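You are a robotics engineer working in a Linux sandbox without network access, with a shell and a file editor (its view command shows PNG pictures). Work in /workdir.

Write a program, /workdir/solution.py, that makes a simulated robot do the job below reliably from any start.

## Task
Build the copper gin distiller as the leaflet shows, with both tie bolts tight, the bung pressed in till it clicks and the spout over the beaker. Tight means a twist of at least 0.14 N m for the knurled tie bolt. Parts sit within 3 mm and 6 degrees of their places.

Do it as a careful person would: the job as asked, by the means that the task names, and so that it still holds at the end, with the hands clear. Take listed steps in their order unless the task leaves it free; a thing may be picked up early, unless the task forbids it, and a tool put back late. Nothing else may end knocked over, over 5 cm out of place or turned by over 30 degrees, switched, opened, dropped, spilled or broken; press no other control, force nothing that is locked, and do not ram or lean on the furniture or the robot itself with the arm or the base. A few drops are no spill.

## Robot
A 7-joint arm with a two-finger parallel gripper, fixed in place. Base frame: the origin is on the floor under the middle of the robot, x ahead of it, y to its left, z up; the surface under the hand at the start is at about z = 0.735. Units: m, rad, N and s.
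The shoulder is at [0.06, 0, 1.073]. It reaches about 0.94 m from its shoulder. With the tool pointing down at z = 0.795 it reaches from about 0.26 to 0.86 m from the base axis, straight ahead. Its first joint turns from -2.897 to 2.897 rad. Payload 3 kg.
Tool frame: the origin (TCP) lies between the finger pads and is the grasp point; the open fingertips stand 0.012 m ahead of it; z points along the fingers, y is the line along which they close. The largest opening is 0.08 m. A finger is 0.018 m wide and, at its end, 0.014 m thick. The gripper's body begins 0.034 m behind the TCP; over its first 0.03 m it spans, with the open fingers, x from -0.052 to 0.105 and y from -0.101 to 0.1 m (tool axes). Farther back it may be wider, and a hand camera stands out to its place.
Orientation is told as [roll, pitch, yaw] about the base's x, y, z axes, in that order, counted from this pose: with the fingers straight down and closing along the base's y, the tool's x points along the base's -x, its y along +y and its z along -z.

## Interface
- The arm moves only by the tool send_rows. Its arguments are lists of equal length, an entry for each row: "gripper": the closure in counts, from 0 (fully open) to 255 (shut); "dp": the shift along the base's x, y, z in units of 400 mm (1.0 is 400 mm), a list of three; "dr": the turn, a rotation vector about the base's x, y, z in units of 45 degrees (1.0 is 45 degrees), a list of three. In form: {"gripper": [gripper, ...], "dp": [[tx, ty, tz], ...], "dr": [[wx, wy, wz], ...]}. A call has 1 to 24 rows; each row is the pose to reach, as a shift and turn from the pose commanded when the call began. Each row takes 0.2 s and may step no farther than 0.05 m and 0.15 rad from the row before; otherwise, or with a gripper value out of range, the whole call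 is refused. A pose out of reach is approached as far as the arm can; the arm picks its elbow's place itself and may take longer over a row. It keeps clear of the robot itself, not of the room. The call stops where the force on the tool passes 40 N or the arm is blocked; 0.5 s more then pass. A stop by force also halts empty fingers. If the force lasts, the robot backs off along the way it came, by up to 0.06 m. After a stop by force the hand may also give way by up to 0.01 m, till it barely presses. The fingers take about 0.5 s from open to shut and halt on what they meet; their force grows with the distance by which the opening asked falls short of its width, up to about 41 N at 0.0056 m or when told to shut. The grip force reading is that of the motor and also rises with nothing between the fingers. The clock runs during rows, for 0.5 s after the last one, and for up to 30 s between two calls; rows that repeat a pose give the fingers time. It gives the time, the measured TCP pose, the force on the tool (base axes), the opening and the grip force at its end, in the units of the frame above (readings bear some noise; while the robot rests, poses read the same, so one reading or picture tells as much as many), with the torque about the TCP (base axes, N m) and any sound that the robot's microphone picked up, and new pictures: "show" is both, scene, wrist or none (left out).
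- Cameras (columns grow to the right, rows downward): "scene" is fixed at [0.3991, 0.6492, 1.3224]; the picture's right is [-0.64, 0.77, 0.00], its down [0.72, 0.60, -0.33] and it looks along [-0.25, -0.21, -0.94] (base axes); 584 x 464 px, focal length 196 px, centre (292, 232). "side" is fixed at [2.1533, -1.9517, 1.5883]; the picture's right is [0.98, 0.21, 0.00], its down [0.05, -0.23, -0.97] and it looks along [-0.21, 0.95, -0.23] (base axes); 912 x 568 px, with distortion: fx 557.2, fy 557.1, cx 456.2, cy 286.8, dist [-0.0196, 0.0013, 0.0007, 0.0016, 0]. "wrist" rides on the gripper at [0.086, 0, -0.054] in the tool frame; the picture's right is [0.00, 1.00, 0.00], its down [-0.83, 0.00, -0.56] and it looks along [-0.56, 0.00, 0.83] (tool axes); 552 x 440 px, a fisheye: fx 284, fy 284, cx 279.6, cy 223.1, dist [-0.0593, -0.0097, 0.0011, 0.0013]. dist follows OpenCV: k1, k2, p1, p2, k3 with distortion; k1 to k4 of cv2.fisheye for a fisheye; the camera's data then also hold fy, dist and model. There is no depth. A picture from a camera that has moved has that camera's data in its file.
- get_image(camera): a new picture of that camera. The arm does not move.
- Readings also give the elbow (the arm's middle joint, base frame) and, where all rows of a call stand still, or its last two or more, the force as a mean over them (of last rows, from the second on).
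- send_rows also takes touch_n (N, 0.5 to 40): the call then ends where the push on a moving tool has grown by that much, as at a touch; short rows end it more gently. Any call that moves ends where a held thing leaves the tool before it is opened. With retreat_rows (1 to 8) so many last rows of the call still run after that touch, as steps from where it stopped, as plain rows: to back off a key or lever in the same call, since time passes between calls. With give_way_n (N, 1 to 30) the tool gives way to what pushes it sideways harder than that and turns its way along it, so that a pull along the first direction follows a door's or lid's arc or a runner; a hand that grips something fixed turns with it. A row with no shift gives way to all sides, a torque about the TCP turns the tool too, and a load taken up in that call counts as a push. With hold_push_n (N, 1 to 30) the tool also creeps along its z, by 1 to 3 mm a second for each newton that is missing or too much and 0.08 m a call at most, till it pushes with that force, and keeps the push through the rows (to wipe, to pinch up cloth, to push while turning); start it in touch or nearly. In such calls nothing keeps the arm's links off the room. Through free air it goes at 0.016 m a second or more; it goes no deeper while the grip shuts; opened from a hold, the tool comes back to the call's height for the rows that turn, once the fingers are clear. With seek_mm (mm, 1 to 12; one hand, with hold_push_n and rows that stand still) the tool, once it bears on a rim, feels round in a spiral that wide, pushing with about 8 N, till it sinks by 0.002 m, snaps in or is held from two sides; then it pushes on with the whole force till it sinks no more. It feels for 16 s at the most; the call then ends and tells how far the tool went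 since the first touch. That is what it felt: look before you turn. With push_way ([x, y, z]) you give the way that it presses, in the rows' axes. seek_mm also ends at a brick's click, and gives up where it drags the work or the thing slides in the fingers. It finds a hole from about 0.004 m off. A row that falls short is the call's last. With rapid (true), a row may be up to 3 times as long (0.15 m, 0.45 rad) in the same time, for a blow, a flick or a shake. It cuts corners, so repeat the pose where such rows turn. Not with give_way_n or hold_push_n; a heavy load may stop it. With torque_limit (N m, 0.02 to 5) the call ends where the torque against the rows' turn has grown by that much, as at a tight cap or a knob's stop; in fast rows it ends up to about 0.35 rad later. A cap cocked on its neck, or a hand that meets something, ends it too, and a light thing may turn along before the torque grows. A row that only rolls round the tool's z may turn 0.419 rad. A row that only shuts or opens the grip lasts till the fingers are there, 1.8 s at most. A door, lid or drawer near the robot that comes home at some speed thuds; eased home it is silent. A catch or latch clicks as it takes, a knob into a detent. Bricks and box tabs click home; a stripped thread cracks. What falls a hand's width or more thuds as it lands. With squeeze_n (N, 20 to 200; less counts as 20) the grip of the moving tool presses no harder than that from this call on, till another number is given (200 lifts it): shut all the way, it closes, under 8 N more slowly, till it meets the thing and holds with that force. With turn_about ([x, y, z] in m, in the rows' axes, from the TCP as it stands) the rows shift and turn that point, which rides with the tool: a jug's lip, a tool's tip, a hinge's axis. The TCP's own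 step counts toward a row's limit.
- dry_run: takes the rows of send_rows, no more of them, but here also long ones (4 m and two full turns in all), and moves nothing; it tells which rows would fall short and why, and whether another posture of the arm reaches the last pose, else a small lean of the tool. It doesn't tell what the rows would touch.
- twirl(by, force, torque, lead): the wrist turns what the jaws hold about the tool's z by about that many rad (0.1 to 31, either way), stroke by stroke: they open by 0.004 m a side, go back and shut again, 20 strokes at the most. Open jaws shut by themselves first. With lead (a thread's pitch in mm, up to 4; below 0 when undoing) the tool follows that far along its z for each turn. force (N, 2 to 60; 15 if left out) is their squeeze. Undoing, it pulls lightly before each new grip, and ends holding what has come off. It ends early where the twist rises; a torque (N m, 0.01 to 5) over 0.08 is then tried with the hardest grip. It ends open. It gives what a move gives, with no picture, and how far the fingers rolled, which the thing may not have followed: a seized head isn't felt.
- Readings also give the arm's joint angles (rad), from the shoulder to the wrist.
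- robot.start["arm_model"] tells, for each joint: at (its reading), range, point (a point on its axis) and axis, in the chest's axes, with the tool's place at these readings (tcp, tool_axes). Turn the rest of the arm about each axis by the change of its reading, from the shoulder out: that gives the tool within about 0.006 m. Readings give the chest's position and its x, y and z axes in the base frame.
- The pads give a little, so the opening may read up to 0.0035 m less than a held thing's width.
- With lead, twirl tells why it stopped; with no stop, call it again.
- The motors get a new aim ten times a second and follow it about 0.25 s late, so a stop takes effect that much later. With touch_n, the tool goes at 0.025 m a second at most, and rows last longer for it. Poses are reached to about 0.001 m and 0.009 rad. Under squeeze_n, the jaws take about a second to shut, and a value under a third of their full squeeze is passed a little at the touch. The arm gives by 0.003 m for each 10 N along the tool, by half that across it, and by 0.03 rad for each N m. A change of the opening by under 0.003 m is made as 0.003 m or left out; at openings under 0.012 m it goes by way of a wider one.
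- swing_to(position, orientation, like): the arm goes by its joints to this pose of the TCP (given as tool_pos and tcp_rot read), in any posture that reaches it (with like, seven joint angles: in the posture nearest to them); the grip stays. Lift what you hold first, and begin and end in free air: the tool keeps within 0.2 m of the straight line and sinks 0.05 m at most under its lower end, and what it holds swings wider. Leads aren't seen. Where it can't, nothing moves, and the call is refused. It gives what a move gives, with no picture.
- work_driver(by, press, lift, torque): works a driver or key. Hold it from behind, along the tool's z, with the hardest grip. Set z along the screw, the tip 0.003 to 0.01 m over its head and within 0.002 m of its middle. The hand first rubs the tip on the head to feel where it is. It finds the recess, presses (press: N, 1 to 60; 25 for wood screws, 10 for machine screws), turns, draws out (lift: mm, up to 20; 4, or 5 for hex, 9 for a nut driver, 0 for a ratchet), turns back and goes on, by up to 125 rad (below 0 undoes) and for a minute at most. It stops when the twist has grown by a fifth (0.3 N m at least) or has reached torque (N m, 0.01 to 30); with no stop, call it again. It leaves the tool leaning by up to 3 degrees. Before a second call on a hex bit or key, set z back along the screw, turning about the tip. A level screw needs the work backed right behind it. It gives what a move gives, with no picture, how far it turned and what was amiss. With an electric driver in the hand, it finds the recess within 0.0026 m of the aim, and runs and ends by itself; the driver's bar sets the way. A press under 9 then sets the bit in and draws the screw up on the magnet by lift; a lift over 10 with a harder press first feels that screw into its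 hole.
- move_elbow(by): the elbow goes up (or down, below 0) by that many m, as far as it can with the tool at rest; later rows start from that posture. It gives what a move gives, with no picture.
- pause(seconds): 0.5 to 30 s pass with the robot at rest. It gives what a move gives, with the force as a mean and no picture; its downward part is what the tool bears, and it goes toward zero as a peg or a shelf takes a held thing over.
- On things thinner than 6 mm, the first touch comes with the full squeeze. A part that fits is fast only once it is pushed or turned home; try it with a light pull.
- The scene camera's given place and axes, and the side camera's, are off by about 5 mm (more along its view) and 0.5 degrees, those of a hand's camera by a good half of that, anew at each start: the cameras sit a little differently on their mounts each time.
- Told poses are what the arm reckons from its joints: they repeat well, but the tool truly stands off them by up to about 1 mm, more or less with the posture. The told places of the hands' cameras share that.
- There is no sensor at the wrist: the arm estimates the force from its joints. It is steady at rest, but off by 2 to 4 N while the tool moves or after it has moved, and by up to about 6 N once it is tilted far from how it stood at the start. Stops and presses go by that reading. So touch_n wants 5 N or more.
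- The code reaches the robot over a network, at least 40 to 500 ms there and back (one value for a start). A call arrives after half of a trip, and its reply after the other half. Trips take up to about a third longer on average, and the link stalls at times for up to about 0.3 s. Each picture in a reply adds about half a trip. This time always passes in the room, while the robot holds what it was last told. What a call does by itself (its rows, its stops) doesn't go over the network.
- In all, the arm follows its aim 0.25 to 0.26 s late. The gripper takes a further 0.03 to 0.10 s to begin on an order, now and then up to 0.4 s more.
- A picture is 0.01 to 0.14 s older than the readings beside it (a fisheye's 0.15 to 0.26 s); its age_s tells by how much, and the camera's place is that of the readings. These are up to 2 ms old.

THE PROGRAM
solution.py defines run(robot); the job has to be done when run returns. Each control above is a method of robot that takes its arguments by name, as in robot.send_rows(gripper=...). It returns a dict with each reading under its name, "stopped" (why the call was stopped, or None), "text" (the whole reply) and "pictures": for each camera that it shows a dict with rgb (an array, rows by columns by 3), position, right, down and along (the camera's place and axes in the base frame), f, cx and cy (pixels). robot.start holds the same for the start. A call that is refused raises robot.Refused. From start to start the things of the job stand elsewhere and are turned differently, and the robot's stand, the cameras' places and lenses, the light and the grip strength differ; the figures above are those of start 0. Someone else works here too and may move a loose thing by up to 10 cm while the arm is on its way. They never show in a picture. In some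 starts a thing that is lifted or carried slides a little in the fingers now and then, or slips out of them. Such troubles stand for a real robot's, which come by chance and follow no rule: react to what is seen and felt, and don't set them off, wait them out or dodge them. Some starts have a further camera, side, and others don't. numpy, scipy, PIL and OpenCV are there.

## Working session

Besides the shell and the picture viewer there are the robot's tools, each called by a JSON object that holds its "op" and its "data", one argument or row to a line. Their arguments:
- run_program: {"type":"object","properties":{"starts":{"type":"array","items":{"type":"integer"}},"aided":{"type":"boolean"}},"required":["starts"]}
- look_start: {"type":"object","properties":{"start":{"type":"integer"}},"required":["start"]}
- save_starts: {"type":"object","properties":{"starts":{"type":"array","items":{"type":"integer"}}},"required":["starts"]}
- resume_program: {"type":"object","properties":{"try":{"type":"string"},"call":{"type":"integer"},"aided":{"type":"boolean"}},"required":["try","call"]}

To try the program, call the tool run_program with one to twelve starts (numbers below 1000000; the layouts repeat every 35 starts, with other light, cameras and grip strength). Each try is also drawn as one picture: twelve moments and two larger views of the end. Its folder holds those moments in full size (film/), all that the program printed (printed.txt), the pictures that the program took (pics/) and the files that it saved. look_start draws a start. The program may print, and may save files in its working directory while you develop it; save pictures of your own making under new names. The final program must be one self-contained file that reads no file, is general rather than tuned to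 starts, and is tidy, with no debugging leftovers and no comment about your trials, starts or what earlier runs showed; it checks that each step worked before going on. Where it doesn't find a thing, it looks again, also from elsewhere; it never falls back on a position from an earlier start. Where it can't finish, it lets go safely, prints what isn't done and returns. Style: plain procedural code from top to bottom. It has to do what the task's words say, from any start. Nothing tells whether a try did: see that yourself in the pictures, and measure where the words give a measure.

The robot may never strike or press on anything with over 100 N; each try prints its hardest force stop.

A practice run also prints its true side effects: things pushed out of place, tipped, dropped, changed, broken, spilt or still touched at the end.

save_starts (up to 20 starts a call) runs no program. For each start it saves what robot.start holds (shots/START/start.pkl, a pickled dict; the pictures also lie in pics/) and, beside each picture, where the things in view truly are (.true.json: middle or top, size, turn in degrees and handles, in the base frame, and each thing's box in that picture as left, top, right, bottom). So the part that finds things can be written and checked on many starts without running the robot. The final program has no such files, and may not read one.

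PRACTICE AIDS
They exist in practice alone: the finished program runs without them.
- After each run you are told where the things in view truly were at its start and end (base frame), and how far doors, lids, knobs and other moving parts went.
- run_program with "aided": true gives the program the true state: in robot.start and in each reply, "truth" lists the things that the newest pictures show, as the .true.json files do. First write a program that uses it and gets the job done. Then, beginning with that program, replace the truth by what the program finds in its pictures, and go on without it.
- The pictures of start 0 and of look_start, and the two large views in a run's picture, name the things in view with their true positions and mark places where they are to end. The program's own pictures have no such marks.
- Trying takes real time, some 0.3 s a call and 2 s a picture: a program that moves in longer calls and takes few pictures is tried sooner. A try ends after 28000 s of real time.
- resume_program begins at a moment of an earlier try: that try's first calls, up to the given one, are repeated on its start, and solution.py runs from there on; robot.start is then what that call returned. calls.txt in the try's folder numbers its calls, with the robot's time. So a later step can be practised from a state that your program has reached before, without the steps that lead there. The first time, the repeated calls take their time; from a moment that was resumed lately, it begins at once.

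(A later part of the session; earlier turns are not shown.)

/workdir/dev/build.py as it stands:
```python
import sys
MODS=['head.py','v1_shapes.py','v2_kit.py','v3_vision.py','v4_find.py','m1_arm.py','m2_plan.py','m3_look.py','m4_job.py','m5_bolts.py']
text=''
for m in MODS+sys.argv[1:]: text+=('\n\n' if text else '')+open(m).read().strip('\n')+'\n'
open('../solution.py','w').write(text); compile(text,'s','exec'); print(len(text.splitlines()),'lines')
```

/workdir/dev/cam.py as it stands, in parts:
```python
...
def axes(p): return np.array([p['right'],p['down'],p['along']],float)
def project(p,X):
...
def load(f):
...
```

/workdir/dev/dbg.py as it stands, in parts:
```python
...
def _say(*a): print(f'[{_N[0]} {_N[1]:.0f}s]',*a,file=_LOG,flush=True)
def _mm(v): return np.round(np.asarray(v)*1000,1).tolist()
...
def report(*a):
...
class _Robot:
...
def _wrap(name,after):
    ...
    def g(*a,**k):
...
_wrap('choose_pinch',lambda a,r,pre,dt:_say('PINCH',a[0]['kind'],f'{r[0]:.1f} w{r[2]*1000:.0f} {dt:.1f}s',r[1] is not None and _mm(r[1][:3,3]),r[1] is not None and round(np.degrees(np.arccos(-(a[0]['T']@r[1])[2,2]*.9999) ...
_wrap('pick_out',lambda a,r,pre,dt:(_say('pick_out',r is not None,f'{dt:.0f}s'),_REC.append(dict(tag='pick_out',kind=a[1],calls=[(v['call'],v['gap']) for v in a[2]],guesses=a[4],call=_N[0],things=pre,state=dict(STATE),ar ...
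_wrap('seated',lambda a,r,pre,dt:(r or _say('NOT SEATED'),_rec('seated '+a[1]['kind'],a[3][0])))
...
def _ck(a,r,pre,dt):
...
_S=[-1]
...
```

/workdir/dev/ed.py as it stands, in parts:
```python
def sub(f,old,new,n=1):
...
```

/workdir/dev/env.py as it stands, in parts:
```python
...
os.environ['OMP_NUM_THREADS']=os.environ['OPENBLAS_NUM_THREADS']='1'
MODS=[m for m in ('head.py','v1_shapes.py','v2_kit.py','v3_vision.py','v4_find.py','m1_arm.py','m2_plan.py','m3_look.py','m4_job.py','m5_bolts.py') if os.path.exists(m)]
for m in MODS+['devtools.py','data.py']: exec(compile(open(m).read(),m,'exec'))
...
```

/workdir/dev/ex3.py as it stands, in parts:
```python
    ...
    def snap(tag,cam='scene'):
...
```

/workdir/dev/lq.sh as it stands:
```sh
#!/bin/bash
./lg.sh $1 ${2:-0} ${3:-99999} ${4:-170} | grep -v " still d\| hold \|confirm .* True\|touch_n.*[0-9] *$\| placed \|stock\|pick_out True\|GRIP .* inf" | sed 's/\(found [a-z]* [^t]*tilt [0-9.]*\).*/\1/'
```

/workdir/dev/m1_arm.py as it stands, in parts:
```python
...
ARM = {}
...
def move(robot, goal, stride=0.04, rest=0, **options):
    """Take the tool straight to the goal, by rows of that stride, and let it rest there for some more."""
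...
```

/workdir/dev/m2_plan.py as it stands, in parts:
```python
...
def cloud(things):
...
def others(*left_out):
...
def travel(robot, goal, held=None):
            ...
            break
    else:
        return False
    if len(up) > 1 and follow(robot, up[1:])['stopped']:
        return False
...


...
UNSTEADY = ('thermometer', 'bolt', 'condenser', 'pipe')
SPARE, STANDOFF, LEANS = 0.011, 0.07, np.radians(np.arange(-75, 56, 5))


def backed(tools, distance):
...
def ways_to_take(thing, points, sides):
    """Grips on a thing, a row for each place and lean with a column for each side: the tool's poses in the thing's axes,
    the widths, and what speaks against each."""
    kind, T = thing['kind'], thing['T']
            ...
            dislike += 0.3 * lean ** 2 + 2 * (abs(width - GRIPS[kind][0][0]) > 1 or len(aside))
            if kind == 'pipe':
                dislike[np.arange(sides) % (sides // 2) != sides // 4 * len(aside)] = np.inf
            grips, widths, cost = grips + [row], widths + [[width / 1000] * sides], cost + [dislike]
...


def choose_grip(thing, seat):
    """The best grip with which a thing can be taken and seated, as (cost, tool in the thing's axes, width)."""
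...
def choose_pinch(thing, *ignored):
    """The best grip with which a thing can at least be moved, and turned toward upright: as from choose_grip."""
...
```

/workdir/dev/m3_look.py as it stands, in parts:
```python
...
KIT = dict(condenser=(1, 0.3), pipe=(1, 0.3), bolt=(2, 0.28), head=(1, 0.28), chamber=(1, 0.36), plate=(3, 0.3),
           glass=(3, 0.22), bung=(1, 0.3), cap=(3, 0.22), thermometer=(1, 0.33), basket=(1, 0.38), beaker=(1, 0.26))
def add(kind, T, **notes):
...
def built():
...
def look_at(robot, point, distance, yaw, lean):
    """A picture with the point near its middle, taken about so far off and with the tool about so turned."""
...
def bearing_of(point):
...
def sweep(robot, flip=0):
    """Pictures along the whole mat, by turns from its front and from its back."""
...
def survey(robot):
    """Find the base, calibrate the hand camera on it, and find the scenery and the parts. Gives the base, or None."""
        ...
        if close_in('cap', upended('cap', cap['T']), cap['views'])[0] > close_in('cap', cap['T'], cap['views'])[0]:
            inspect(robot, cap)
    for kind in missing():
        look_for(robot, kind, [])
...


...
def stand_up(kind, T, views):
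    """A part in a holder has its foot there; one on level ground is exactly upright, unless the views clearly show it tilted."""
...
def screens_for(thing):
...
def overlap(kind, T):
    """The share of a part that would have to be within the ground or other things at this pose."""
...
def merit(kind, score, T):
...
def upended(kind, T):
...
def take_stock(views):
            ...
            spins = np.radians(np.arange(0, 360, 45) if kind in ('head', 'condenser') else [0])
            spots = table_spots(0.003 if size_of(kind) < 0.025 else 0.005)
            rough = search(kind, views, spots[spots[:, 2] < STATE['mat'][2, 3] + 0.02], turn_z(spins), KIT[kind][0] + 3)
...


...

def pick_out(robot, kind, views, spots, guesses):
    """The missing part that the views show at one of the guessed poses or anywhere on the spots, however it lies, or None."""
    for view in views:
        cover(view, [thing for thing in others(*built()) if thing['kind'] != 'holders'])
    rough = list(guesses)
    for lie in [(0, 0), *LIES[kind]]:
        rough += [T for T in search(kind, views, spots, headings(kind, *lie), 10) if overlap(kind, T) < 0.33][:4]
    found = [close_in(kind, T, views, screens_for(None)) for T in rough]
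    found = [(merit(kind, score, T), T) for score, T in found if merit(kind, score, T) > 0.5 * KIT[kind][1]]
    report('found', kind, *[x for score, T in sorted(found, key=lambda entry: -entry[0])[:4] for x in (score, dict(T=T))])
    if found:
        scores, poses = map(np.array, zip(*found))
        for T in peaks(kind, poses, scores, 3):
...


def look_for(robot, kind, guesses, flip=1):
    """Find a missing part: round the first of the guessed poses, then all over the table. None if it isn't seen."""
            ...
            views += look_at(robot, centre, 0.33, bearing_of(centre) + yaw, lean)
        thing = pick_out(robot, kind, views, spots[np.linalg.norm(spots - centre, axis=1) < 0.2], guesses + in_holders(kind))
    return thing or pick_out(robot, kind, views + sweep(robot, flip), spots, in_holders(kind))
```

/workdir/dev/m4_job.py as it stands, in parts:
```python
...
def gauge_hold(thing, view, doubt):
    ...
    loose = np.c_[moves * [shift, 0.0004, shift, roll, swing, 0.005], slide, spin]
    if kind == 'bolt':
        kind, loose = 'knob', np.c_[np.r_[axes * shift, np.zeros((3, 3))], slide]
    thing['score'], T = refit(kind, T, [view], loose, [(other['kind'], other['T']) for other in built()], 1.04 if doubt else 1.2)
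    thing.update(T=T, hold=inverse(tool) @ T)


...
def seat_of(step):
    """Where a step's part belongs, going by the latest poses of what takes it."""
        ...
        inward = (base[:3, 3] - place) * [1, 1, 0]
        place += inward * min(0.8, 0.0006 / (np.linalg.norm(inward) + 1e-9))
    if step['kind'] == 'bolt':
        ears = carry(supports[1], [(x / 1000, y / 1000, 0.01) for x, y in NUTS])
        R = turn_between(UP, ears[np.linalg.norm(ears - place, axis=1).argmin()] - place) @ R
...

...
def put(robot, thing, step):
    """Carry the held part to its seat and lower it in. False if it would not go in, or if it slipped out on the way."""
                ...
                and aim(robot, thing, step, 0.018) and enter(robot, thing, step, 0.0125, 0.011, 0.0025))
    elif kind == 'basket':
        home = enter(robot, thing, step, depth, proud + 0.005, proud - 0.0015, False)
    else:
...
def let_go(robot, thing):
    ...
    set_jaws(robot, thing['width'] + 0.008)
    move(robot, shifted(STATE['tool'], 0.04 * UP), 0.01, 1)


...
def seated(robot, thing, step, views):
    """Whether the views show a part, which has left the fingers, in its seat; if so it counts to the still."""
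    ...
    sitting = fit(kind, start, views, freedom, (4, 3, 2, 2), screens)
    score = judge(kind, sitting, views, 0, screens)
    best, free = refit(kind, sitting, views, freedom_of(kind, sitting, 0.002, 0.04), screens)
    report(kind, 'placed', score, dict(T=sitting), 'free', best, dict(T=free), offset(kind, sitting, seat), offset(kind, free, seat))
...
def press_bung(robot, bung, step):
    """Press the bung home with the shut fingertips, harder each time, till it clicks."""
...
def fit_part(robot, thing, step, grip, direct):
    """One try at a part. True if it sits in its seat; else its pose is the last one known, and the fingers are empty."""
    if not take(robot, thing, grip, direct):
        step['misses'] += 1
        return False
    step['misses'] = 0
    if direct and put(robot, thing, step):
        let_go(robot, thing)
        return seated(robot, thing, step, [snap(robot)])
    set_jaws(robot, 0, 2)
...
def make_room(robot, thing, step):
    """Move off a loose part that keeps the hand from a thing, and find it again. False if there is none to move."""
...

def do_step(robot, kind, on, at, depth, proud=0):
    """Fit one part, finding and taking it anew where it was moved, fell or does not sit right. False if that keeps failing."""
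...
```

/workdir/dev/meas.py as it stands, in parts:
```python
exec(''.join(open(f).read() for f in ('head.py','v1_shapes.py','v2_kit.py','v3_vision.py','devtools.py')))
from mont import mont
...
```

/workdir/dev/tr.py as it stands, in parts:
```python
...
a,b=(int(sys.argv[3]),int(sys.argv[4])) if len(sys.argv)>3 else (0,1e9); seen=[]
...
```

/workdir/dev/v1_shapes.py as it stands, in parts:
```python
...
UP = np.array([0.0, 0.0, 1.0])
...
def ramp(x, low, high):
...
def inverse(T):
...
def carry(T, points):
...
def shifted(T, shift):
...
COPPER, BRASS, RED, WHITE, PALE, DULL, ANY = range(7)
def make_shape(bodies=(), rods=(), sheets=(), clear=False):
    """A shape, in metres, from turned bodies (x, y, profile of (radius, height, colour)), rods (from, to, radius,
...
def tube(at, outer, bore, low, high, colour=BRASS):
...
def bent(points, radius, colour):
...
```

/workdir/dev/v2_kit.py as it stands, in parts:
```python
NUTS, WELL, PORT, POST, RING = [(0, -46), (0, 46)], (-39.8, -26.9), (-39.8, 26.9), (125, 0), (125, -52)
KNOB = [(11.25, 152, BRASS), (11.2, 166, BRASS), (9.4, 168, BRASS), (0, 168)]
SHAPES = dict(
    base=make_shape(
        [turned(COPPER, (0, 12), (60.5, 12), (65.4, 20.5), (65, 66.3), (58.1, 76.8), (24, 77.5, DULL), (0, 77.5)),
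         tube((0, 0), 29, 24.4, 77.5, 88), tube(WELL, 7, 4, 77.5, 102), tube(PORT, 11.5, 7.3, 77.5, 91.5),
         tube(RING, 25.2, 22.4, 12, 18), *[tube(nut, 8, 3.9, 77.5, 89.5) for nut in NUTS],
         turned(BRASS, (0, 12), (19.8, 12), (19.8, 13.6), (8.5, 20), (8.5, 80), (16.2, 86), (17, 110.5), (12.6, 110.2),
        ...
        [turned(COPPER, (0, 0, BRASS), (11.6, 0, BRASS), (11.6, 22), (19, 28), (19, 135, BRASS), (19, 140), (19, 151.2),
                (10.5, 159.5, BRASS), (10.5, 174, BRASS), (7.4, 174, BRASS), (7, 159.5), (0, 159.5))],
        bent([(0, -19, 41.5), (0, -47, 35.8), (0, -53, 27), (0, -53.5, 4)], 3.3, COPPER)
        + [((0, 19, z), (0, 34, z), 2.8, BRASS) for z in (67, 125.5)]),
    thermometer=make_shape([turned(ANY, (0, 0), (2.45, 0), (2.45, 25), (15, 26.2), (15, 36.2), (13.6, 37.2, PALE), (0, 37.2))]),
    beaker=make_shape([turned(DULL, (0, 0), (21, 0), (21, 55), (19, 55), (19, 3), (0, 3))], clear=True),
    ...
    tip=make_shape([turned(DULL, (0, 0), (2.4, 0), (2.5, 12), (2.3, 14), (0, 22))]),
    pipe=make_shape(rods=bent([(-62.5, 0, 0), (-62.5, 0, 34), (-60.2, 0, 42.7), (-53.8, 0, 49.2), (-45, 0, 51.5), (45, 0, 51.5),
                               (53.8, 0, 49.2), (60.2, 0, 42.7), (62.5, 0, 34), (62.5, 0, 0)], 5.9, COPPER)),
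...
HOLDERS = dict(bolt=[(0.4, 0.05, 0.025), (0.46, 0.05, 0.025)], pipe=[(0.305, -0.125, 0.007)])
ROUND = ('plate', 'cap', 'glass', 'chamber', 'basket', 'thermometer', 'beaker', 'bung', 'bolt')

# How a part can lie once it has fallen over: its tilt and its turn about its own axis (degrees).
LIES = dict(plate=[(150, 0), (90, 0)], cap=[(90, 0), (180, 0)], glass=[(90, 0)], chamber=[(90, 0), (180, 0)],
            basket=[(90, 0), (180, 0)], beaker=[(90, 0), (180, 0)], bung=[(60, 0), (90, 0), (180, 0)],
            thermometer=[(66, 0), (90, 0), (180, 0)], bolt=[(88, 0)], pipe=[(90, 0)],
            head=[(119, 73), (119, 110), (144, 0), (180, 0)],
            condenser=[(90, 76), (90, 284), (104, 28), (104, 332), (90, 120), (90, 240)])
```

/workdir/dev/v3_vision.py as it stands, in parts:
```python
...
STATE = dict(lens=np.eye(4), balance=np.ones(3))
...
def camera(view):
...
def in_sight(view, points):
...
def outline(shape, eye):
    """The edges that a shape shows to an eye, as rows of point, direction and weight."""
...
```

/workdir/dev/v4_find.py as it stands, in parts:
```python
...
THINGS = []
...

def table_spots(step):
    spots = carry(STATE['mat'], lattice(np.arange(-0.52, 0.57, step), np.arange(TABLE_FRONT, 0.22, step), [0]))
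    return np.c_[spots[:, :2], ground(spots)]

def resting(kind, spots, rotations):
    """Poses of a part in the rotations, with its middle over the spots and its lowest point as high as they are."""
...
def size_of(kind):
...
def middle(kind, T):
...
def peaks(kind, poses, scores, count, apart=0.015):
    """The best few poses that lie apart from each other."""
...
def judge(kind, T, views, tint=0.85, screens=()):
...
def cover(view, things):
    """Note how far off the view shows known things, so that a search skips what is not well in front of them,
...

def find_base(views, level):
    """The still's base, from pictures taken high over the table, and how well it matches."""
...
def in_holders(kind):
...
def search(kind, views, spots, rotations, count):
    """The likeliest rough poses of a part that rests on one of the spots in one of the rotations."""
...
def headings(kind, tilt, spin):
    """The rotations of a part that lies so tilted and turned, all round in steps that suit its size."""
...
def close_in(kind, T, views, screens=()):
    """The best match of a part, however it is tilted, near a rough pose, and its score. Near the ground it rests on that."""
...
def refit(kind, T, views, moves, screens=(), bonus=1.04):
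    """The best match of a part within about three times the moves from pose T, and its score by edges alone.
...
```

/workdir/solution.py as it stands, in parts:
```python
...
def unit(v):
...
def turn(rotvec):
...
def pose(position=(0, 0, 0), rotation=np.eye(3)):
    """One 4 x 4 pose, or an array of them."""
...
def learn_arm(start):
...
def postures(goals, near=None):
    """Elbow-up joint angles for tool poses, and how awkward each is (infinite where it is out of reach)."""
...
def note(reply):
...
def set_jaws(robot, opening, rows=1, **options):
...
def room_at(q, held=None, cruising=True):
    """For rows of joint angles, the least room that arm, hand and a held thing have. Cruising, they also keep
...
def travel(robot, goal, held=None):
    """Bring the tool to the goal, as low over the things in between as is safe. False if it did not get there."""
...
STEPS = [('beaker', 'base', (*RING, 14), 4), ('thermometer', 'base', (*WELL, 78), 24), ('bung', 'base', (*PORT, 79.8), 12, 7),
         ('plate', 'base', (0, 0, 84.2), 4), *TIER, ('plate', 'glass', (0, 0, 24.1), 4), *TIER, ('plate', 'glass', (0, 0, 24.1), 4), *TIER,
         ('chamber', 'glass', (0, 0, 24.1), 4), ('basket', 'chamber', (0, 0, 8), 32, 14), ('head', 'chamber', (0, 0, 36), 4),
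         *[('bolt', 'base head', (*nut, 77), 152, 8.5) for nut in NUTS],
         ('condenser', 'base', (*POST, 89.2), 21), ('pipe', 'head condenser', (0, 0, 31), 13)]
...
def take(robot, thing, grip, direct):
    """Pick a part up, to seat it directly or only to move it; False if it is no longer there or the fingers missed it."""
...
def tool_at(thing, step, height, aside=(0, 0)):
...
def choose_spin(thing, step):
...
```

```bash
cd /workdir/dev; cat > fin.py <<'EOF'
"""fin.py RUN [call]: last true offsets (mm) of the column's parts from the estimated base, up to that call"""
import sys,pickle,numpy as np
for run in sys.argv[1].split(','):
    d=pickle.load(open(f'../runs/{run}/rec.pkl','rb')); N=int(sys.argv[2]) if len(sys.argv)>2 else 1e9
    r=[r for r in d['rec'] if 'things' in r and r['call']<=N][-1]; M=r['things'][0]['T']; I=np.linalg.inv(M); M0=r.get('state',r)['mat']
    seen={}
    for n,tr in sorted(d['truth'].items()):
        for t in tr:
            if n<=N and 'centre' in t:
                p=(I[:3,:3]@np.array(t['centre'])+I[:3,3])*1000
                if np.hypot(*p[:2])<12 and p[2]<250 and n>min(N,max(d['truth']))-60: seen[t['name'].split()[-1][:4]+str(int(round(p[2]/11)))]=p
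    print(run,'base-mat',np.round((np.linalg.inv(M0)@M)[:3,3]*1000,1),' '.join(f"{k[:4]}({p[0]:.1f},{p[1]:.1f})" for k,p in sorted(seen.items(),key=lambda e:e[1][2])))
    print('   est',' '.join(f"{t['kind'][:4]}({(I@t['T'])[0,3]*1000:.1f},{(I@t['T'])[1,3]*1000:.1f})" for t in r['things'] if t.get('placed') and t['kind'] in('plate','glass','chamber','head')))
EOF
python fin.py 021_start10 915; python fin.py 021_start2,021_start4,020_start3,020_start11,019_start0,019_start6 758
```

```text
021_start10 base-mat [-1.3 -0.3  1.7] plat(1.4,1.0) cap9(1.4,-0.0) glas(1.4,1.0) plat(1.4,1.0) cap1(1.4,2.0) glas(0.4,2.0) plat(0.4,2.0) cap1(0.4,2.0) glas(0.4,3.0) cham(1.4,3.0) bask(0.4,5.0) head(0.4,3.0)
   est plat(-0.5,0.6) glas(-0.0,0.3) plat(-0.4,1.0) glas(-0.1,1.1) plat(-0.6,1.9) glas(-0.1,2.6) cham(0.0,3.1) head(0.4,2.6)
021_start2 base-mat [ 0.5 -0.3  0.3] plat(-0.1,-0.1) cap1(0.6,-0.8) glas(-0.8,0.6) plat(-0.1,1.3) cap1(-0.1,1.3) glas(-0.8,0.6) plat(-0.8,0.6) cap1(-0.1,1.3) glas(-0.8,0.6) cham(-0.1,-0.1) bask(-0.1,-0.1) head(-0.1,-0.1)
   est plat(-0.2,0.3) glas(-0.8,0.1) plat(0.4,0.8) glas(-0.4,0.8) plat(-0.3,1.0) glas(-0.9,1.2) cham(-0.2,1.7) head(-0.1,-0.2)
021_start4 base-mat [-0.4  0.   0.3] plat(-0.4,-0.1) cap1(-0.4,-0.1) glas(-0.4,0.9) plat(-0.4,-0.1) cap1(-0.4,-0.1) glas(-0.4,-0.1) plat(-0.4,0.9) cap1(-1.4,0.9) glas(-0.4,-0.1) cham(-0.4,-0.1) bask(-1.4,-1.1) head(-0.4,-0.1)
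   est plat(-0.4,-0.0) glas(0.3,0.5) plat(-1.2,0.4) glas(0.5,0.6) plat(-1.0,0.7) glas(-0.9,1.0) cham(-1.4,1.0) head(-0.9,-0.6)
020_start3 base-mat [-0.5 -1.  -0.3] plat(-0.8,0.1) cap1(-0.9,1.1) glas(-0.9,1.1) plat(-0.9,1.1) cap1(-0.9,1.1) glas(-0.9,1.1) plat(-0.9,2.1) cap1(-0.9,1.1) glas(-0.9,1.1) cham(0.1,1.1) bask(0.1,1.1) head(-0.8,0.1)
   est plat(0.0,0.3) glas(-0.6,0.8) plat(-1.6,1.0) glas(-1.2,1.4) plat(-1.4,1.9) glas(-1.5,1.8) cham(-1.4,1.0) head(-0.3,0.5)
020_start11 base-mat [-0.6  1.   0.8] plat(0.5,-1.1) cap1(0.5,-1.1) glas(0.5,-1.1) plat(0.5,-1.1) cap1(-0.2,-1.8) glas(0.5,-1.1) plat(1.2,-1.8) cap1(1.2,-0.4) glas(0.5,-1.1) cham(-0.2,-1.8) bask(-0.2,-0.4) head(1.2,-1.8)
   est plat(-0.4,0.0) glas(-0.7,0.6) plat(-0.6,0.5) glas(-0.3,0.6) plat(0.6,-0.6) glas(0.2,-0.2) cham(-0.8,-0.3) head(-0.2,-0.8)
019_start0 base-mat [ 1.1 -0.3  0.5] plat(-0.6,0.6) cap1(0.1,1.3) glas(-0.6,0.6) plat(-1.3,-0.1) cap1(-0.6,-0.8) glas(-0.6,0.6) plat(-0.6,0.6) cap1(-1.3,1.3) glas(-1.3,1.3) cham(-0.6,0.6) bask(-0.6,0.6) head(-0.6,-0.8)
   est plat(-0.4,0.1) glas(0.3,0.7) plat(0.2,0.2) glas(-0.3,-1.3) plat(0.6,0.4) glas(-0.3,0.2) cham(-0.9,0.3) head(-1.3,0.8)
019_start6 base-mat [ 1.3 -0.5  0.1] plat(-0.8,1.9) glas(-1.8,1.9) plat(-1.8,2.9) glas(-0.8,2.9) plat(-0.8,2.9) glas(-0.8,2.9) cham(-0.8,1.9) bask(0.2,1.9) head(-0.8,0.9)
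   est plat(0.6,0.6) glas(-0.3,0.5) plat(0.5,1.2) glas(0.3,0.4) plat(0.6,-0.1) glas(0.2,0.1) cham(0.4,0.1) head(0.6,0.5)
```

```bash
cd /workdir/dev; for r in 018_start5 019_start0 019_start6 020_start3 020_start11 021_start4; do echo $r; python tr.py $r condenser | (head -1; tail -1) ; python tr.py $r condenser | tail -3; done 2>&1 | cut -c1-80; python - <<'EOF'
import pickle,numpy as np
for run in '018_start5 019_start0 019_start6 020_start3 020_start11 021_start4'.split():
    d=pickle.load(open(f'/workdir/runs/{run}/rec.pkl','rb')); out=[]
    for r in d['rec']:
        if 'things' in r and (r['tag'] in('confirm condenser','seated condenser') or r['tag']=='still' and any(t['kind']=='condenser' and 'hold' in t and not t.get('placed') for t in r['things'])):
            T=[t for t in r['things'] if t['kind']=='condenser'][0]['T']; n=max(k for k in d['truth'] if k<=r['call'] and any(t['name']=='condenser' for t in d['truth'][k]))
            y=[t for t in d['truth'][n] if t['name']=='condenser'][0]['yaw']; out.append((r['tag'][:4],round((np.degrees(np.arctan2(T[1,0],T[0,0]))-y+180)%360-180,1)))
    print(run,' '.join(f'{a}{b}' for a,b in out))
EOF
```

```text
018_start5
1 condenser [401, -208, 88, 138, 0]
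695 condenser [125, -11, 203, 2, 1]
697 condenser [123, -12, 201, 2, 0]
698 condenser [124, -12, 177, 3, 0]
019_start0
1 condenser [544, -15, 79, 7, 0]
564 condenser [126, -12, 204, 1, 0]
566 condenser [124, -12, 200, 1, 1]
567 condenser [126, -12, 177, 1, 0]
019_start6
1 condenser [476, -123, 88, 23, 0]
570 condenser [125, -11, 204, 0, 1]
572 condenser [127, -11, 201, 1, 0]
573 condenser [126, -11, 177, 0, 0]
020_start3
1 condenser [468, -142, 88, -60, 0]
626 condenser [124, -13, 204, 1, 0]
628 condenser [125, -14, 200, 1, 0]
629 condenser [125, -13, 177, 1, 0]
020_start11
1 condenser [432, -200, 88, -92, 0]
638 condenser [126, -11, 203, -2, 0]
640 condenser [125, -11, 200, -2, 0]
641 condenser [124, -11, 177, -2, 0]
021_start4
1 condenser [510, -64, 79, 159, 0]
693 condenser [124, -11, 177, -5, 0]
763 condenser [90, -12, 205, -5, 12]
764 condenser [124, -12, 177, -8, 0]
018_start5 conf2.0 conf2.0 stil-2.2 stil-2.4
019_start0 conf-3.0 conf-3.1 stil-1.0 stil-1.1 seat-0.9
019_start6 conf-1.2 conf-0.2 stil0.2 stil-0.6 seat-0.1
020_start3 conf-1.8 conf-1.6 stil-1.7 stil-0.9 seat-1.0
020_start11 conf-2.1 conf-2.1 conf2.5 conf2.4 stil2.5 stil2.0 seat1.9
021_start4 conf-0.2 conf-1.0 stil4.3 stil3.8 seat4.9
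```

```bash
cd /workdir/runs; for r in 018_start5 019_start0 019_start6 020_start3 020_start11 021_start4; do echo $r $(grep "grip condenser\|hold condenser" -i $r/log.txt | sed 's/.*hold condenser //; s/.*grip condenser//I; s/d \[.*rot//' | tr '\n' ';'); done; cat ../dev/ed.py
```

```text
018_start5 0.0 lean -0 0.4s;0.62 [0.1, 0.1, 0.2];0.62 [0.1, 0.1, 0.2];
019_start0 0.0 lean 0 w21 True 1.0s;0.59 [0.0, -0.1, 0.2];0.58 [0.0, -0.0, 0.0];
019_start6 0.0 lean 0 w21 True 0.9s;0.6 [-0.1, 0.1, 0.4];0.6 [-0.0, 0.1, 0.3];
020_start3 0.0 lean 0 w21 0.9s;0.59 [-0.0, -0.1, 0.2];0.59 [0.0, -0.0, -0.2];
020_start11 0.0 lean 0 w21 1.0s; 0.0 lean 0 w21 0.9s;0.48 [-0.0, -0.0, -0.1];0.46 [0.0, -0.0, -0.1];
021_start4 0.0 lean 0 w21 0.8s;0.43 [-0.1, 0.1, -0.0];0.42 [-0.0, -0.1, 0.0];
def sub(f,old,new,n=1):
    s=open(f).read()
    assert s.count(old)>=1,(f,old)
    assert n!=1 or s.count(old)==1,(f,'many',old)
    open(f,'w').write(s.replace(old,new))
def put(f,name,text):
    """replace top-level function name by text (or append)"""
    import re
    s=open(f).read(); m=re.search(rf'^def {name}\(',s,re.M)
    text=text.strip('\n')+'\n'
    if not m: s=s.rstrip('\n')+'\n\n\n'+text
    else:
        e=re.search(r'\n\n\n(?=\S)',s[m.start():])
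        s=s[:m.start()]+text+(s[m.start()+e.start()+1:] if e else '')
    open(f,'w').write(s)
def drop(f,name):
    import re
    s=open(f).read(); m=re.search(rf'^def {name}\(',s,re.M); e=re.search(r'\n\n\n(?=\S)',s[m.start():])
    open(f,'w').write(s[:m.start()]+s[m.start()+e.end():] if e else s[:m.start()].rstrip('\n')+'\n')
```

```bash
cd /workdir/dev; mkdir -p old/ctx8; cp *.py old/ctx8/
cat > tmp.py <<'EOF'
from ed import *
# kit
sub('v2_kit.py',"""KNOB = [""","""SPOUT = (bent([(0, -19, 41.5), (0, -47, 35.8), (0, -53, 27), (0, -53.5, 4)], 3.3, COPPER)
         + [((0, 19, z), (0, 34, z), 2.8, BRASS) for z in (67, 125.5)])
KNOB = [""")
sub('v2_kit.py',"""(7, 159.5), (0, 159.5))],
        bent([(0, -19, 41.5), (0, -47, 35.8), (0, -53, 27), (0, -53.5, 4)], 3.3, COPPER)
        + [((0, 19, z), (0, 34, z), 2.8, BRASS) for z in (67, 125.5)]),
""","""(7, 159.5), (0, 159.5))], SPOUT),
    spout=make_shape(rods=SPOUT),
""")
sub('v2_kit.py',"""    pipe=make_shape(""","""    sheath=make_shape([tube((0, 0), 11, 4, 0, 50, ANY)]),
    pipe=make_shape(""")
sub('v2_kit.py',"'bung', 'bolt')\n","'bung', 'bolt', 'sheath')\n")
# find
sub('v4_find.py','''def find_base(''','''def explain(view, things):
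    """Take the outlines of known things out of a view's edges, so that they don't pass for something else."""
    for kind, T in things:
        edge = outline(SHAPES[kind], carry(inverse(T), camera(view)[:3, 3]))
        edge = edge[in_sight(view, carry(T, edge[:, :3]))]
        dashes = project(view, carry(T, edge[:, None, :3] + edge[:, None, 3:6] * [[-0.002], [0.002]]))
        cv2.polylines(view['edges'], list(np.round(dashes).astype(np.int32)), False, (0, 0), 2)
    view['blur'] = None


def find_base(''')
put('v4_find.py','swivel','''
def swivel(kind, T, views, pivot, turns, screens=()):
    """The best match of a piece of a part, for turns about a pivot; these are given in the part's axes."""
    turns = np.array(turns) @ T[:3, :3].T
    return refit(kind, T, views, np.c_[np.cross(turns, middle(kind, T) - carry(T, pivot)), turns].T, screens)[1]
''')
# plan
sub('m2_plan.py',"""            if kind == 'pipe':
""","""            dislike += 1.5 * ramp(row[:, 1, 0], 0.4, 0.9) * (kind == 'condenser')
            dislike += min(7, 900 * (lean - CROSSWISE) ** 2) * (kind == 'bolt' and T[2, 2] < 0.8)
            if kind == 'pipe':
""")
sub('m2_plan.py',"""SPARE, STANDOFF, LEANS = 0.011, 0.07, np.radians(np.arange(-75, 56, 5))
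""","""SPARE, STANDOFF, LEANS, CROSSWISE = 0.011, 0.07, np.radians(np.arange(-75, 56, 5)), np.radians(-75)
""")
sub('m2_plan.py',"""    the widths, and what speaks against each.""","""    the widths, and what speaks against each. The camera should see the condenser's spout and a fallen bolt's tip.""")
# look
sub('m3_look.py',"""            inspect(robot, cap)
""","""            THINGS[:] = others(cap)
            inspect(robot, 'cap', cap['T'])
""")
put('m3_look.py','inspect','''
def matches(kind, views, spots, guesses, count):
    """Scores and poses for a missing part, best first: near the guessed poses and so many on the spots for each way to lie."""
    for view in views:
        cover(view, [thing for thing in others(*built()) if thing['kind'] != 'holders'])
        explain(view, screens_for(None))
    rough = list(guesses)
    for lie in [(0, 0), *LIES[kind]]:
        rough += [T for T in search(kind, views, spots, headings(kind, *lie), 10) if overlap(kind, T) < 0.33][:count]
    for view in views:
        cover(view, [])
    found = [close_in(kind, T, views, screens_for(None)) for T in rough]
    return sorted([(merit(kind, score, T), T) for score, T in found], key=lambda entry: -entry[0])


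def inspect(robot, kind, T):
    """Look closely, from three sides, where a missing part seems to be, and add it to the known things. None if it isn't there."""
    centre, views, spots = middle(kind, T), [], table_spots(kind)
    add(kind, T)
    for yaw in (0, 1.7, -1.7):
        views += look_at(robot, centre, 0.14 + 0.7 * size_of(kind), bearing_of(centre) + yaw, -0.1)
    THINGS.pop()
    spots = spots[np.linalg.norm((spots - centre)[:, :2], axis=1) < 0.008 + 0.5 * size_of(kind)]
    found = matches(kind, views, spots, [T] if kind == 'glass' else [T, upended(kind, T)], 2)
    report('inspect', kind, *[x for score, T in found[:4] for x in (score, dict(T=T))])
    score, T = found[0]
    return add(kind, stand_up(kind, T, views), views=views, score=score) if score > KIT[kind][1] else None
''')
put('m3_look.py','pick_out','''
def pick_out(robot, kind, views, spots, guesses):
    """The missing part that the views show at one of the guessed poses or anywhere on the spots, however it lies, or None."""
    found = [entry for entry in matches(kind, views, spots, guesses, 3) if entry[0] > 0.45 * KIT[kind][1]]
    report('found', kind, *[x for score, T in found[:4] for x in (score, dict(T=T))])
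    if found:
        scores, poses = map(np.array, zip(*found))
        for T in peaks(kind, poses, scores, 3):
            if inspect(robot, kind, T):
                return THINGS[-1]
    return None
''')
sub('m3_look.py',"table_spots(0.003 if size_of(kind) < 0.025 else 0.005)","table_spots(kind)",2)
sub('v4_find.py',"""def table_spots(step):
""","""def table_spots(kind):
    step = 0.003 if size_of(kind) < 0.025 else 0.005
""")
# job
sub('m4_job.py',"""    thing.update(T=T, hold=inverse(tool) @ T)
""","""    if kind == 'condenser':
        T = swivel('spout', T, [view], 0 * UP, [0.05 * UP], [(kind, T)])
    if kind == 'knob' and thing['hold'][2, 2] > -0.7:
        T = swivel('tip', T, [view], 0.16 * UP, thing['hold'][1:3, :3] * [[0.03], [0.008]], [(kind, T)])
    thing.update(T=T, hold=inverse(tool) @ T)
""")
sub('m4_job.py',"min(0.8, 0.0006 /","min(0.8, 0.0009 /")
sub('m4_job.py',"    if step['kind'] == 'bolt':\n        ears","    if step['kind'] == 'bolt' and len(supports) > 1:\n        ears")
sub('m4_job.py',"""    if kind == 'bolt':
        cost -= 2""","""    if step['depth'] > 0.1:
        cost -= 2""")
sub('m4_job.py',"""    if kind == 'bolt':
        home =""","""    if depth > 0.1:
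        home =""")
sub('m4_job.py',"    elif kind == 'basket':\n","    elif kind in ('basket', 'bolt'):\n")
sub('m4_job.py',"""    move(robot, shifted(STATE['tool'], 0.04 * UP), 0.01, 1)
""","""    move(robot, shifted(STATE['tool'], 0.04 * UP) if STATE['tool'][2, 2] < -0.7 else backed(STATE['tool'], 0.05), 0.01, 1)
""")
sub('m4_job.py',"""    score = judge(kind, sitting, views, 0, screens)
""","""    if kind == 'condenser':
        sitting = swivel('spout', sitting, views, 0 * UP, [0.05 * UP], [(kind, sitting)])
    score = judge(kind, sitting, views, 0, screens)
""")
sub('m4_job.py',"        return seated(robot, thing, step, [snap(robot)])","        return step['on'][0]['kind'] != 'sheath' and seated(robot, thing, step, [snap(robot)])")
sub('m4_job.py','def do_step(','''def next_seat(thing, on, at, depth, proud=0):
    """The figures of the seat into which a part is to go. A bolt that has fallen over first goes back into a free holder,
    from where it can be taken end on."""
    supports = [[other for other in built() if other['kind'] == name][-1] for name in on.split()]
    if thing and thing['kind'] == 'bolt' and thing['T'][2, 2] < 0.8:
        tree = cKDTree(cloud(others(thing)))
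        holder = max(in_holders('bolt'), key=lambda T: tree.query(carry(T, 0.12 * UP))[0])
        supports, at, depth, proud = [dict(kind='sheath', T=holder)], (0, 0, 0), 50, 20
    return dict(on=supports, at=np.array(at) / 1000, depth=depth / 1000, proud=proud / 1000, spin=0)


def do_step(''')
put('m4_job.py','do_step','''
def do_step(robot, kind, *figures):
    """Fit one part, finding and taking it anew where it was moved, fell or does not sit right. False if that keeps failing."""
    thing, step = None, dict(next_seat(None, *figures), kind=kind, misses=0)
    for tries in range(12):
        seat = shifted(seat_of(step), step['proud'] * UP)
        loose = [thing] if thing else [other for other in THINGS if other['kind'] == kind and not other.get('placed')]
        guesses = [seat]
        if loose:
            ways = [(choose_grip(other, seat_of({**step, **next_seat(other, *figures)})), other) for other in loose]
            (cost, grip, width), thing = min(ways, key=lambda way: way[0][0])
            direct = np.isfinite(cost) and step['misses'] % 3 < 2
            if not direct:
                cost, grip, width = choose_pinch(thing)
            if not np.isfinite(cost) and make_room(robot, thing, step):
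                continue
            thing['width'] = width
            step.update(next_seat(thing, *figures), misses=step['misses'] + 1)
            if np.isfinite(cost) and fit_part(robot, thing, step, grip, direct):
                break
            step.update(next_seat(None, *figures))
            THINGS[:], guesses = others(thing), [thing['T'], seat]
        thing = look_for(robot, kind, guesses, tries % 2)
        if not (thing or loose) or step['misses'] > 4:
            return False
        if thing and np.linalg.norm((thing['T'] - seat)[:2, 3]) < 0.02:
            thing['sunk'] = step['depth']
            if seated(robot, thing, step, thing['views']):
                break
    else:
        return False
    THINGS[:] = others(thing) + [thing]
    return kind != 'bung' or press_bung(robot, thing, step)
''')
sub('m4_job.py',"""        step['misses'] += 1
        return False
    step['misses'] = 0""","""        return False
    step['misses'] = 0""")
sub('dbg.py',"""_wrap('pick_out',lambda a,r,pre,dt:(_say('pick_out',r is not None,f'{dt:.0f}s'),_REC.append(dict(tag='pick_out',kind=a[1],calls=[(v['call'],v['gap']) for v in a[2]],guesses=a[4],call=_N[0],things=pre,state=dict(STATE),arm=ARM))))""",
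"""_wrap('pick_out',lambda a,r,pre,dt:_say('pick_out',r is not None,f'{dt:.0f}s'))
_wrap('matches',lambda a,r,pre,dt:_REC.append(dict(tag='matches',kind=a[0],calls=[(v['call'],v['gap']) for v in a[1]],guesses=a[3],count=a[4],spots=(a[2].min(0),a[2].max(0)) if len(a[2]) else None,found=r[:6],call=_N[0],things=pre,state=dict(STATE),arm=ARM)))""")
EOF
python tmp.py; grep -n "table_spots" *.py | grep -v "^tmp"; grep -n "def search" -A6 v4_find.py
```

```text
m3_look.py:152:            spots = table_spots(kind)
m3_look.py:188:    centre, views, spots = middle(kind, T), [], table_spots(kind)
m3_look.py:214:    views, spots, thing = [], table_spots(kind), None
v4_find.py:24:def table_spots(kind):
156:def search(kind, views, spots, rotations, count):
157-    """The likeliest rough poses of a part that rests on one of the spots in one of the rotations."""
158-    scores = np.array([rate(kind, resting(kind, spots, R), views, 0.0025, 36) for R in rotations])
159-    best = np.argsort(-scores.max(0))[:2000]
160-    return peaks(kind, resting(kind, spots[best], rotations[scores.argmax(0)[best]]), scores.max(0)[best], count)
161-
162-
```

```bash
cd /workdir/dev; cat > tmp.py <<'EOF'
from ed import *
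sub('m3_look.py',"""    spots = spots[np.linalg.norm((spots - centre)[:, :2], axis=1) < 0.008 + 0.5 * size_of(kind)]
    found = matches(kind, views, spots, [T] if kind == 'glass' else [T, upended(kind, T)], 2)
""","""    guesses = [T] if kind == 'glass' else [T, upended(kind, T)]
    found = matches(kind, views, spots_round(kind, centre, 0.008 + 0.5 * size_of(kind)), guesses, 2)
""")
sub('m3_look.py',"centre, views, spots = middle(kind, T), [], table_spots(kind)","centre, views = middle(kind, T), []")
sub('m3_look.py',"views, spots, thing = [], table_spots(kind), None","views, thing = [], None")
sub('m3_look.py',"spots[np.linalg.norm(spots - centre, axis=1) < 0.2]","spots_round(kind, centre, 0.2)")
sub('m3_look.py',"sweep(robot, flip), spots,","sweep(robot, flip), table_spots(kind),")
sub('v4_find.py','def resting(','''def spots_round(kind, centre, radius):
    spots = table_spots(kind)
    far = np.linalg.norm((spots - centre)[:, :2], axis=1)
    return spots[far < far.min() + radius]


def resting(''')
EOF
python tmp.py; cat > x4.py <<'EOF'
_PLAN={5:['nut','bolt','bolt','bolt'],1:['bolt']*4,9:['beaker']*5,2:['condenser']*4,3:['plate','plate','cap','cap','cap','glass','glass'],
       11:['-plate','-glass','chamber','chamber','basket','basket','head','head']}
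_put=put; _DROP=[False]
def put(robot,thing,step):
    if _DROP[0]:
        _DROP[0]=False; g=np.random.default_rng(_N[0]); big=thing['kind'] in ('bolt','condenser','pipe')
        for k in range(60):
            p=carry(STATE['mat'],[g.uniform(-.25,.35),g.uniform(-.13,-.02),0.04+0.95*size_of(thing['kind'])+0.04*g.random()])
            R=turn(g.choice([-1,1])*(0.35 if big else 0.8)*STATE['mat'][:3,:3]@unit([g.normal()*(0.3 if big else 1),g.normal(),0]))@STATE['tool'][:3,:3]; T=pose(p+big*0.05*UP,R); q,c=postures(T[None])
            if c[0]<1 and room_at(q,thing)[0]>0.03 and travel(robot,T,thing): break
        _say('TEST DROP',thing['kind']); set_jaws(robot,thing['width']+0.012,4)
        return False
    return _put(robot,thing,step)
def _nut(robot):
    bolt=[t for t in THINGS if t['kind']=='bolt'][0]; step=dict(next_seat(None,'base',(0,-46,77),12.5,8.5),kind='bolt')
    cost,grip,bolt['width']=choose_grip(bolt,seat_of(step)); take(robot,bolt,grip,True); choose_spin(bolt,step); travel(robot,tool_at(bolt,step,0.04),bolt); aim(robot,bolt,step,0.016)
    for tilt,off in ((0,0),(1,0),(2,0),(3,0),(5,0),(0,1.5),(0,-1.5),(0,3),(0,-3),(0,6),(0,9),(0,0)):
        def at(h): return seat_of(step)@pose([off/1000,0,0.0085],turn([np.radians(tilt),0,0]))@pose([0,0,h-0.0085])@inverse(bolt['hold'])
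        aim(robot,bolt,step,0.018); move(robot,at(0.016),0.004,2); r=move(robot,at(0.002),0.0015,touch_n=6)
        _say('NUT',tilt,off,_mm((STATE['tool']@bolt['hold']-seat_of(step))[2,3]),bool(r['stopped'])); snap(robot); move(robot,at(0.018),0.004,1)
    move(robot,shifted(STATE['tool'],0.03*UP)); _DROP[0]=True; put(robot,bolt,step); T=STATE['tool']@bolt['hold']; THINGS[:]=others(bolt); look_for(robot,'bolt',[T])
def _bolt(robot):
    for k in range(4):
        bolts=[t for t in THINGS if t['kind']=='bolt']
        if not bolts: return
        bolt=min(bolts,key=lambda t:t['T'][2,2]); up=bolt['T'][2,2]>0.8
        if up and k: return
        _DROP[0]=up; step=dict(next_seat(bolt,'base',(0,-46,77),12.5,8.5),kind='bolt')
        cost,grip,bolt['width']=choose_grip(bolt,seat_of(step)); direct=np.isfinite(cost)
        if not direct: cost,grip,bolt['width']=choose_pinch(bolt)
        if not np.isfinite(cost): return
        fit_part(robot,bolt,step,grip,direct); THINGS[:]=others(bolt); look_for(robot,'bolt',[bolt['T']])
def _run(robot):
    learn_arm(robot.start); note(robot.start); STATE['grip']=0; survey(robot)
    for name in _PLAN[_S[0]]:
        if name=='nut': _nut(robot); continue
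        if name=='bolt': _bolt(robot); _ck((0,'bolt'),True,0,0); continue
        step=[s for s in STEPS if s[0]==name.strip('-')][0]; _DROP[0]=name[0]!='-'
        if built()[-1]['kind']==name:
            t=built()[-1]; t.update(placed=False,sunk=step[3]/1000,views=[])
        if not do_step(robot,*step) and name not in ('cap','basket'): break
EOF
python build.py dbg.py x4.py; cat fake.py; python -m pyflakes ../solution.py 2>&1 | head -5
```

```text
1754 lines
class Fake:
    class Refused(Exception): pass
    def __init__(s,held=None): s.rooms=[]; s.held=held; s.n=0
    def rep(s,T,q): return dict(tool_pos=T[:3,3],tcp_rot=Rotation.from_matrix(T[:3,:3]@DOWNWARD).as_euler('xyz'),finger_gap=STATE['gap'],stopped=None,text='',**{'joint angles':q})
    def send_rows(s,gripper,dp,dr,**k):
        T0=STATE['tool']; P=pose(T0[:3,3]+0.4*np.array(dp),turn(np.array(dr)*np.pi/4)@T0[:3,:3]); A=np.vstack([T0[None],P])
        assert np.linalg.norm(np.diff(A[:,:3,3],axis=0),axis=1).max()<0.05 and np.linalg.norm(Rotation.from_matrix(A[1:,:3,:3]@A[:-1,:3,:3].transpose(0,2,1)).as_rotvec(),axis=1).max()<0.15
        q=STATE['q']; Q=[]
        for T in P: q=postures(T[None],q)[0][0]; Q.append(q)
        s.rooms.append(np.round(room_at(np.array(Q),s.held,False)*1000).astype(int).tolist()); s.n+=len(P); return s.rep(P[-1],q)
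    def swing_to(s,position,orientation,like): return s.rep(STATE['tool'],np.array(like))
python3.13: No module named pyflakes
```

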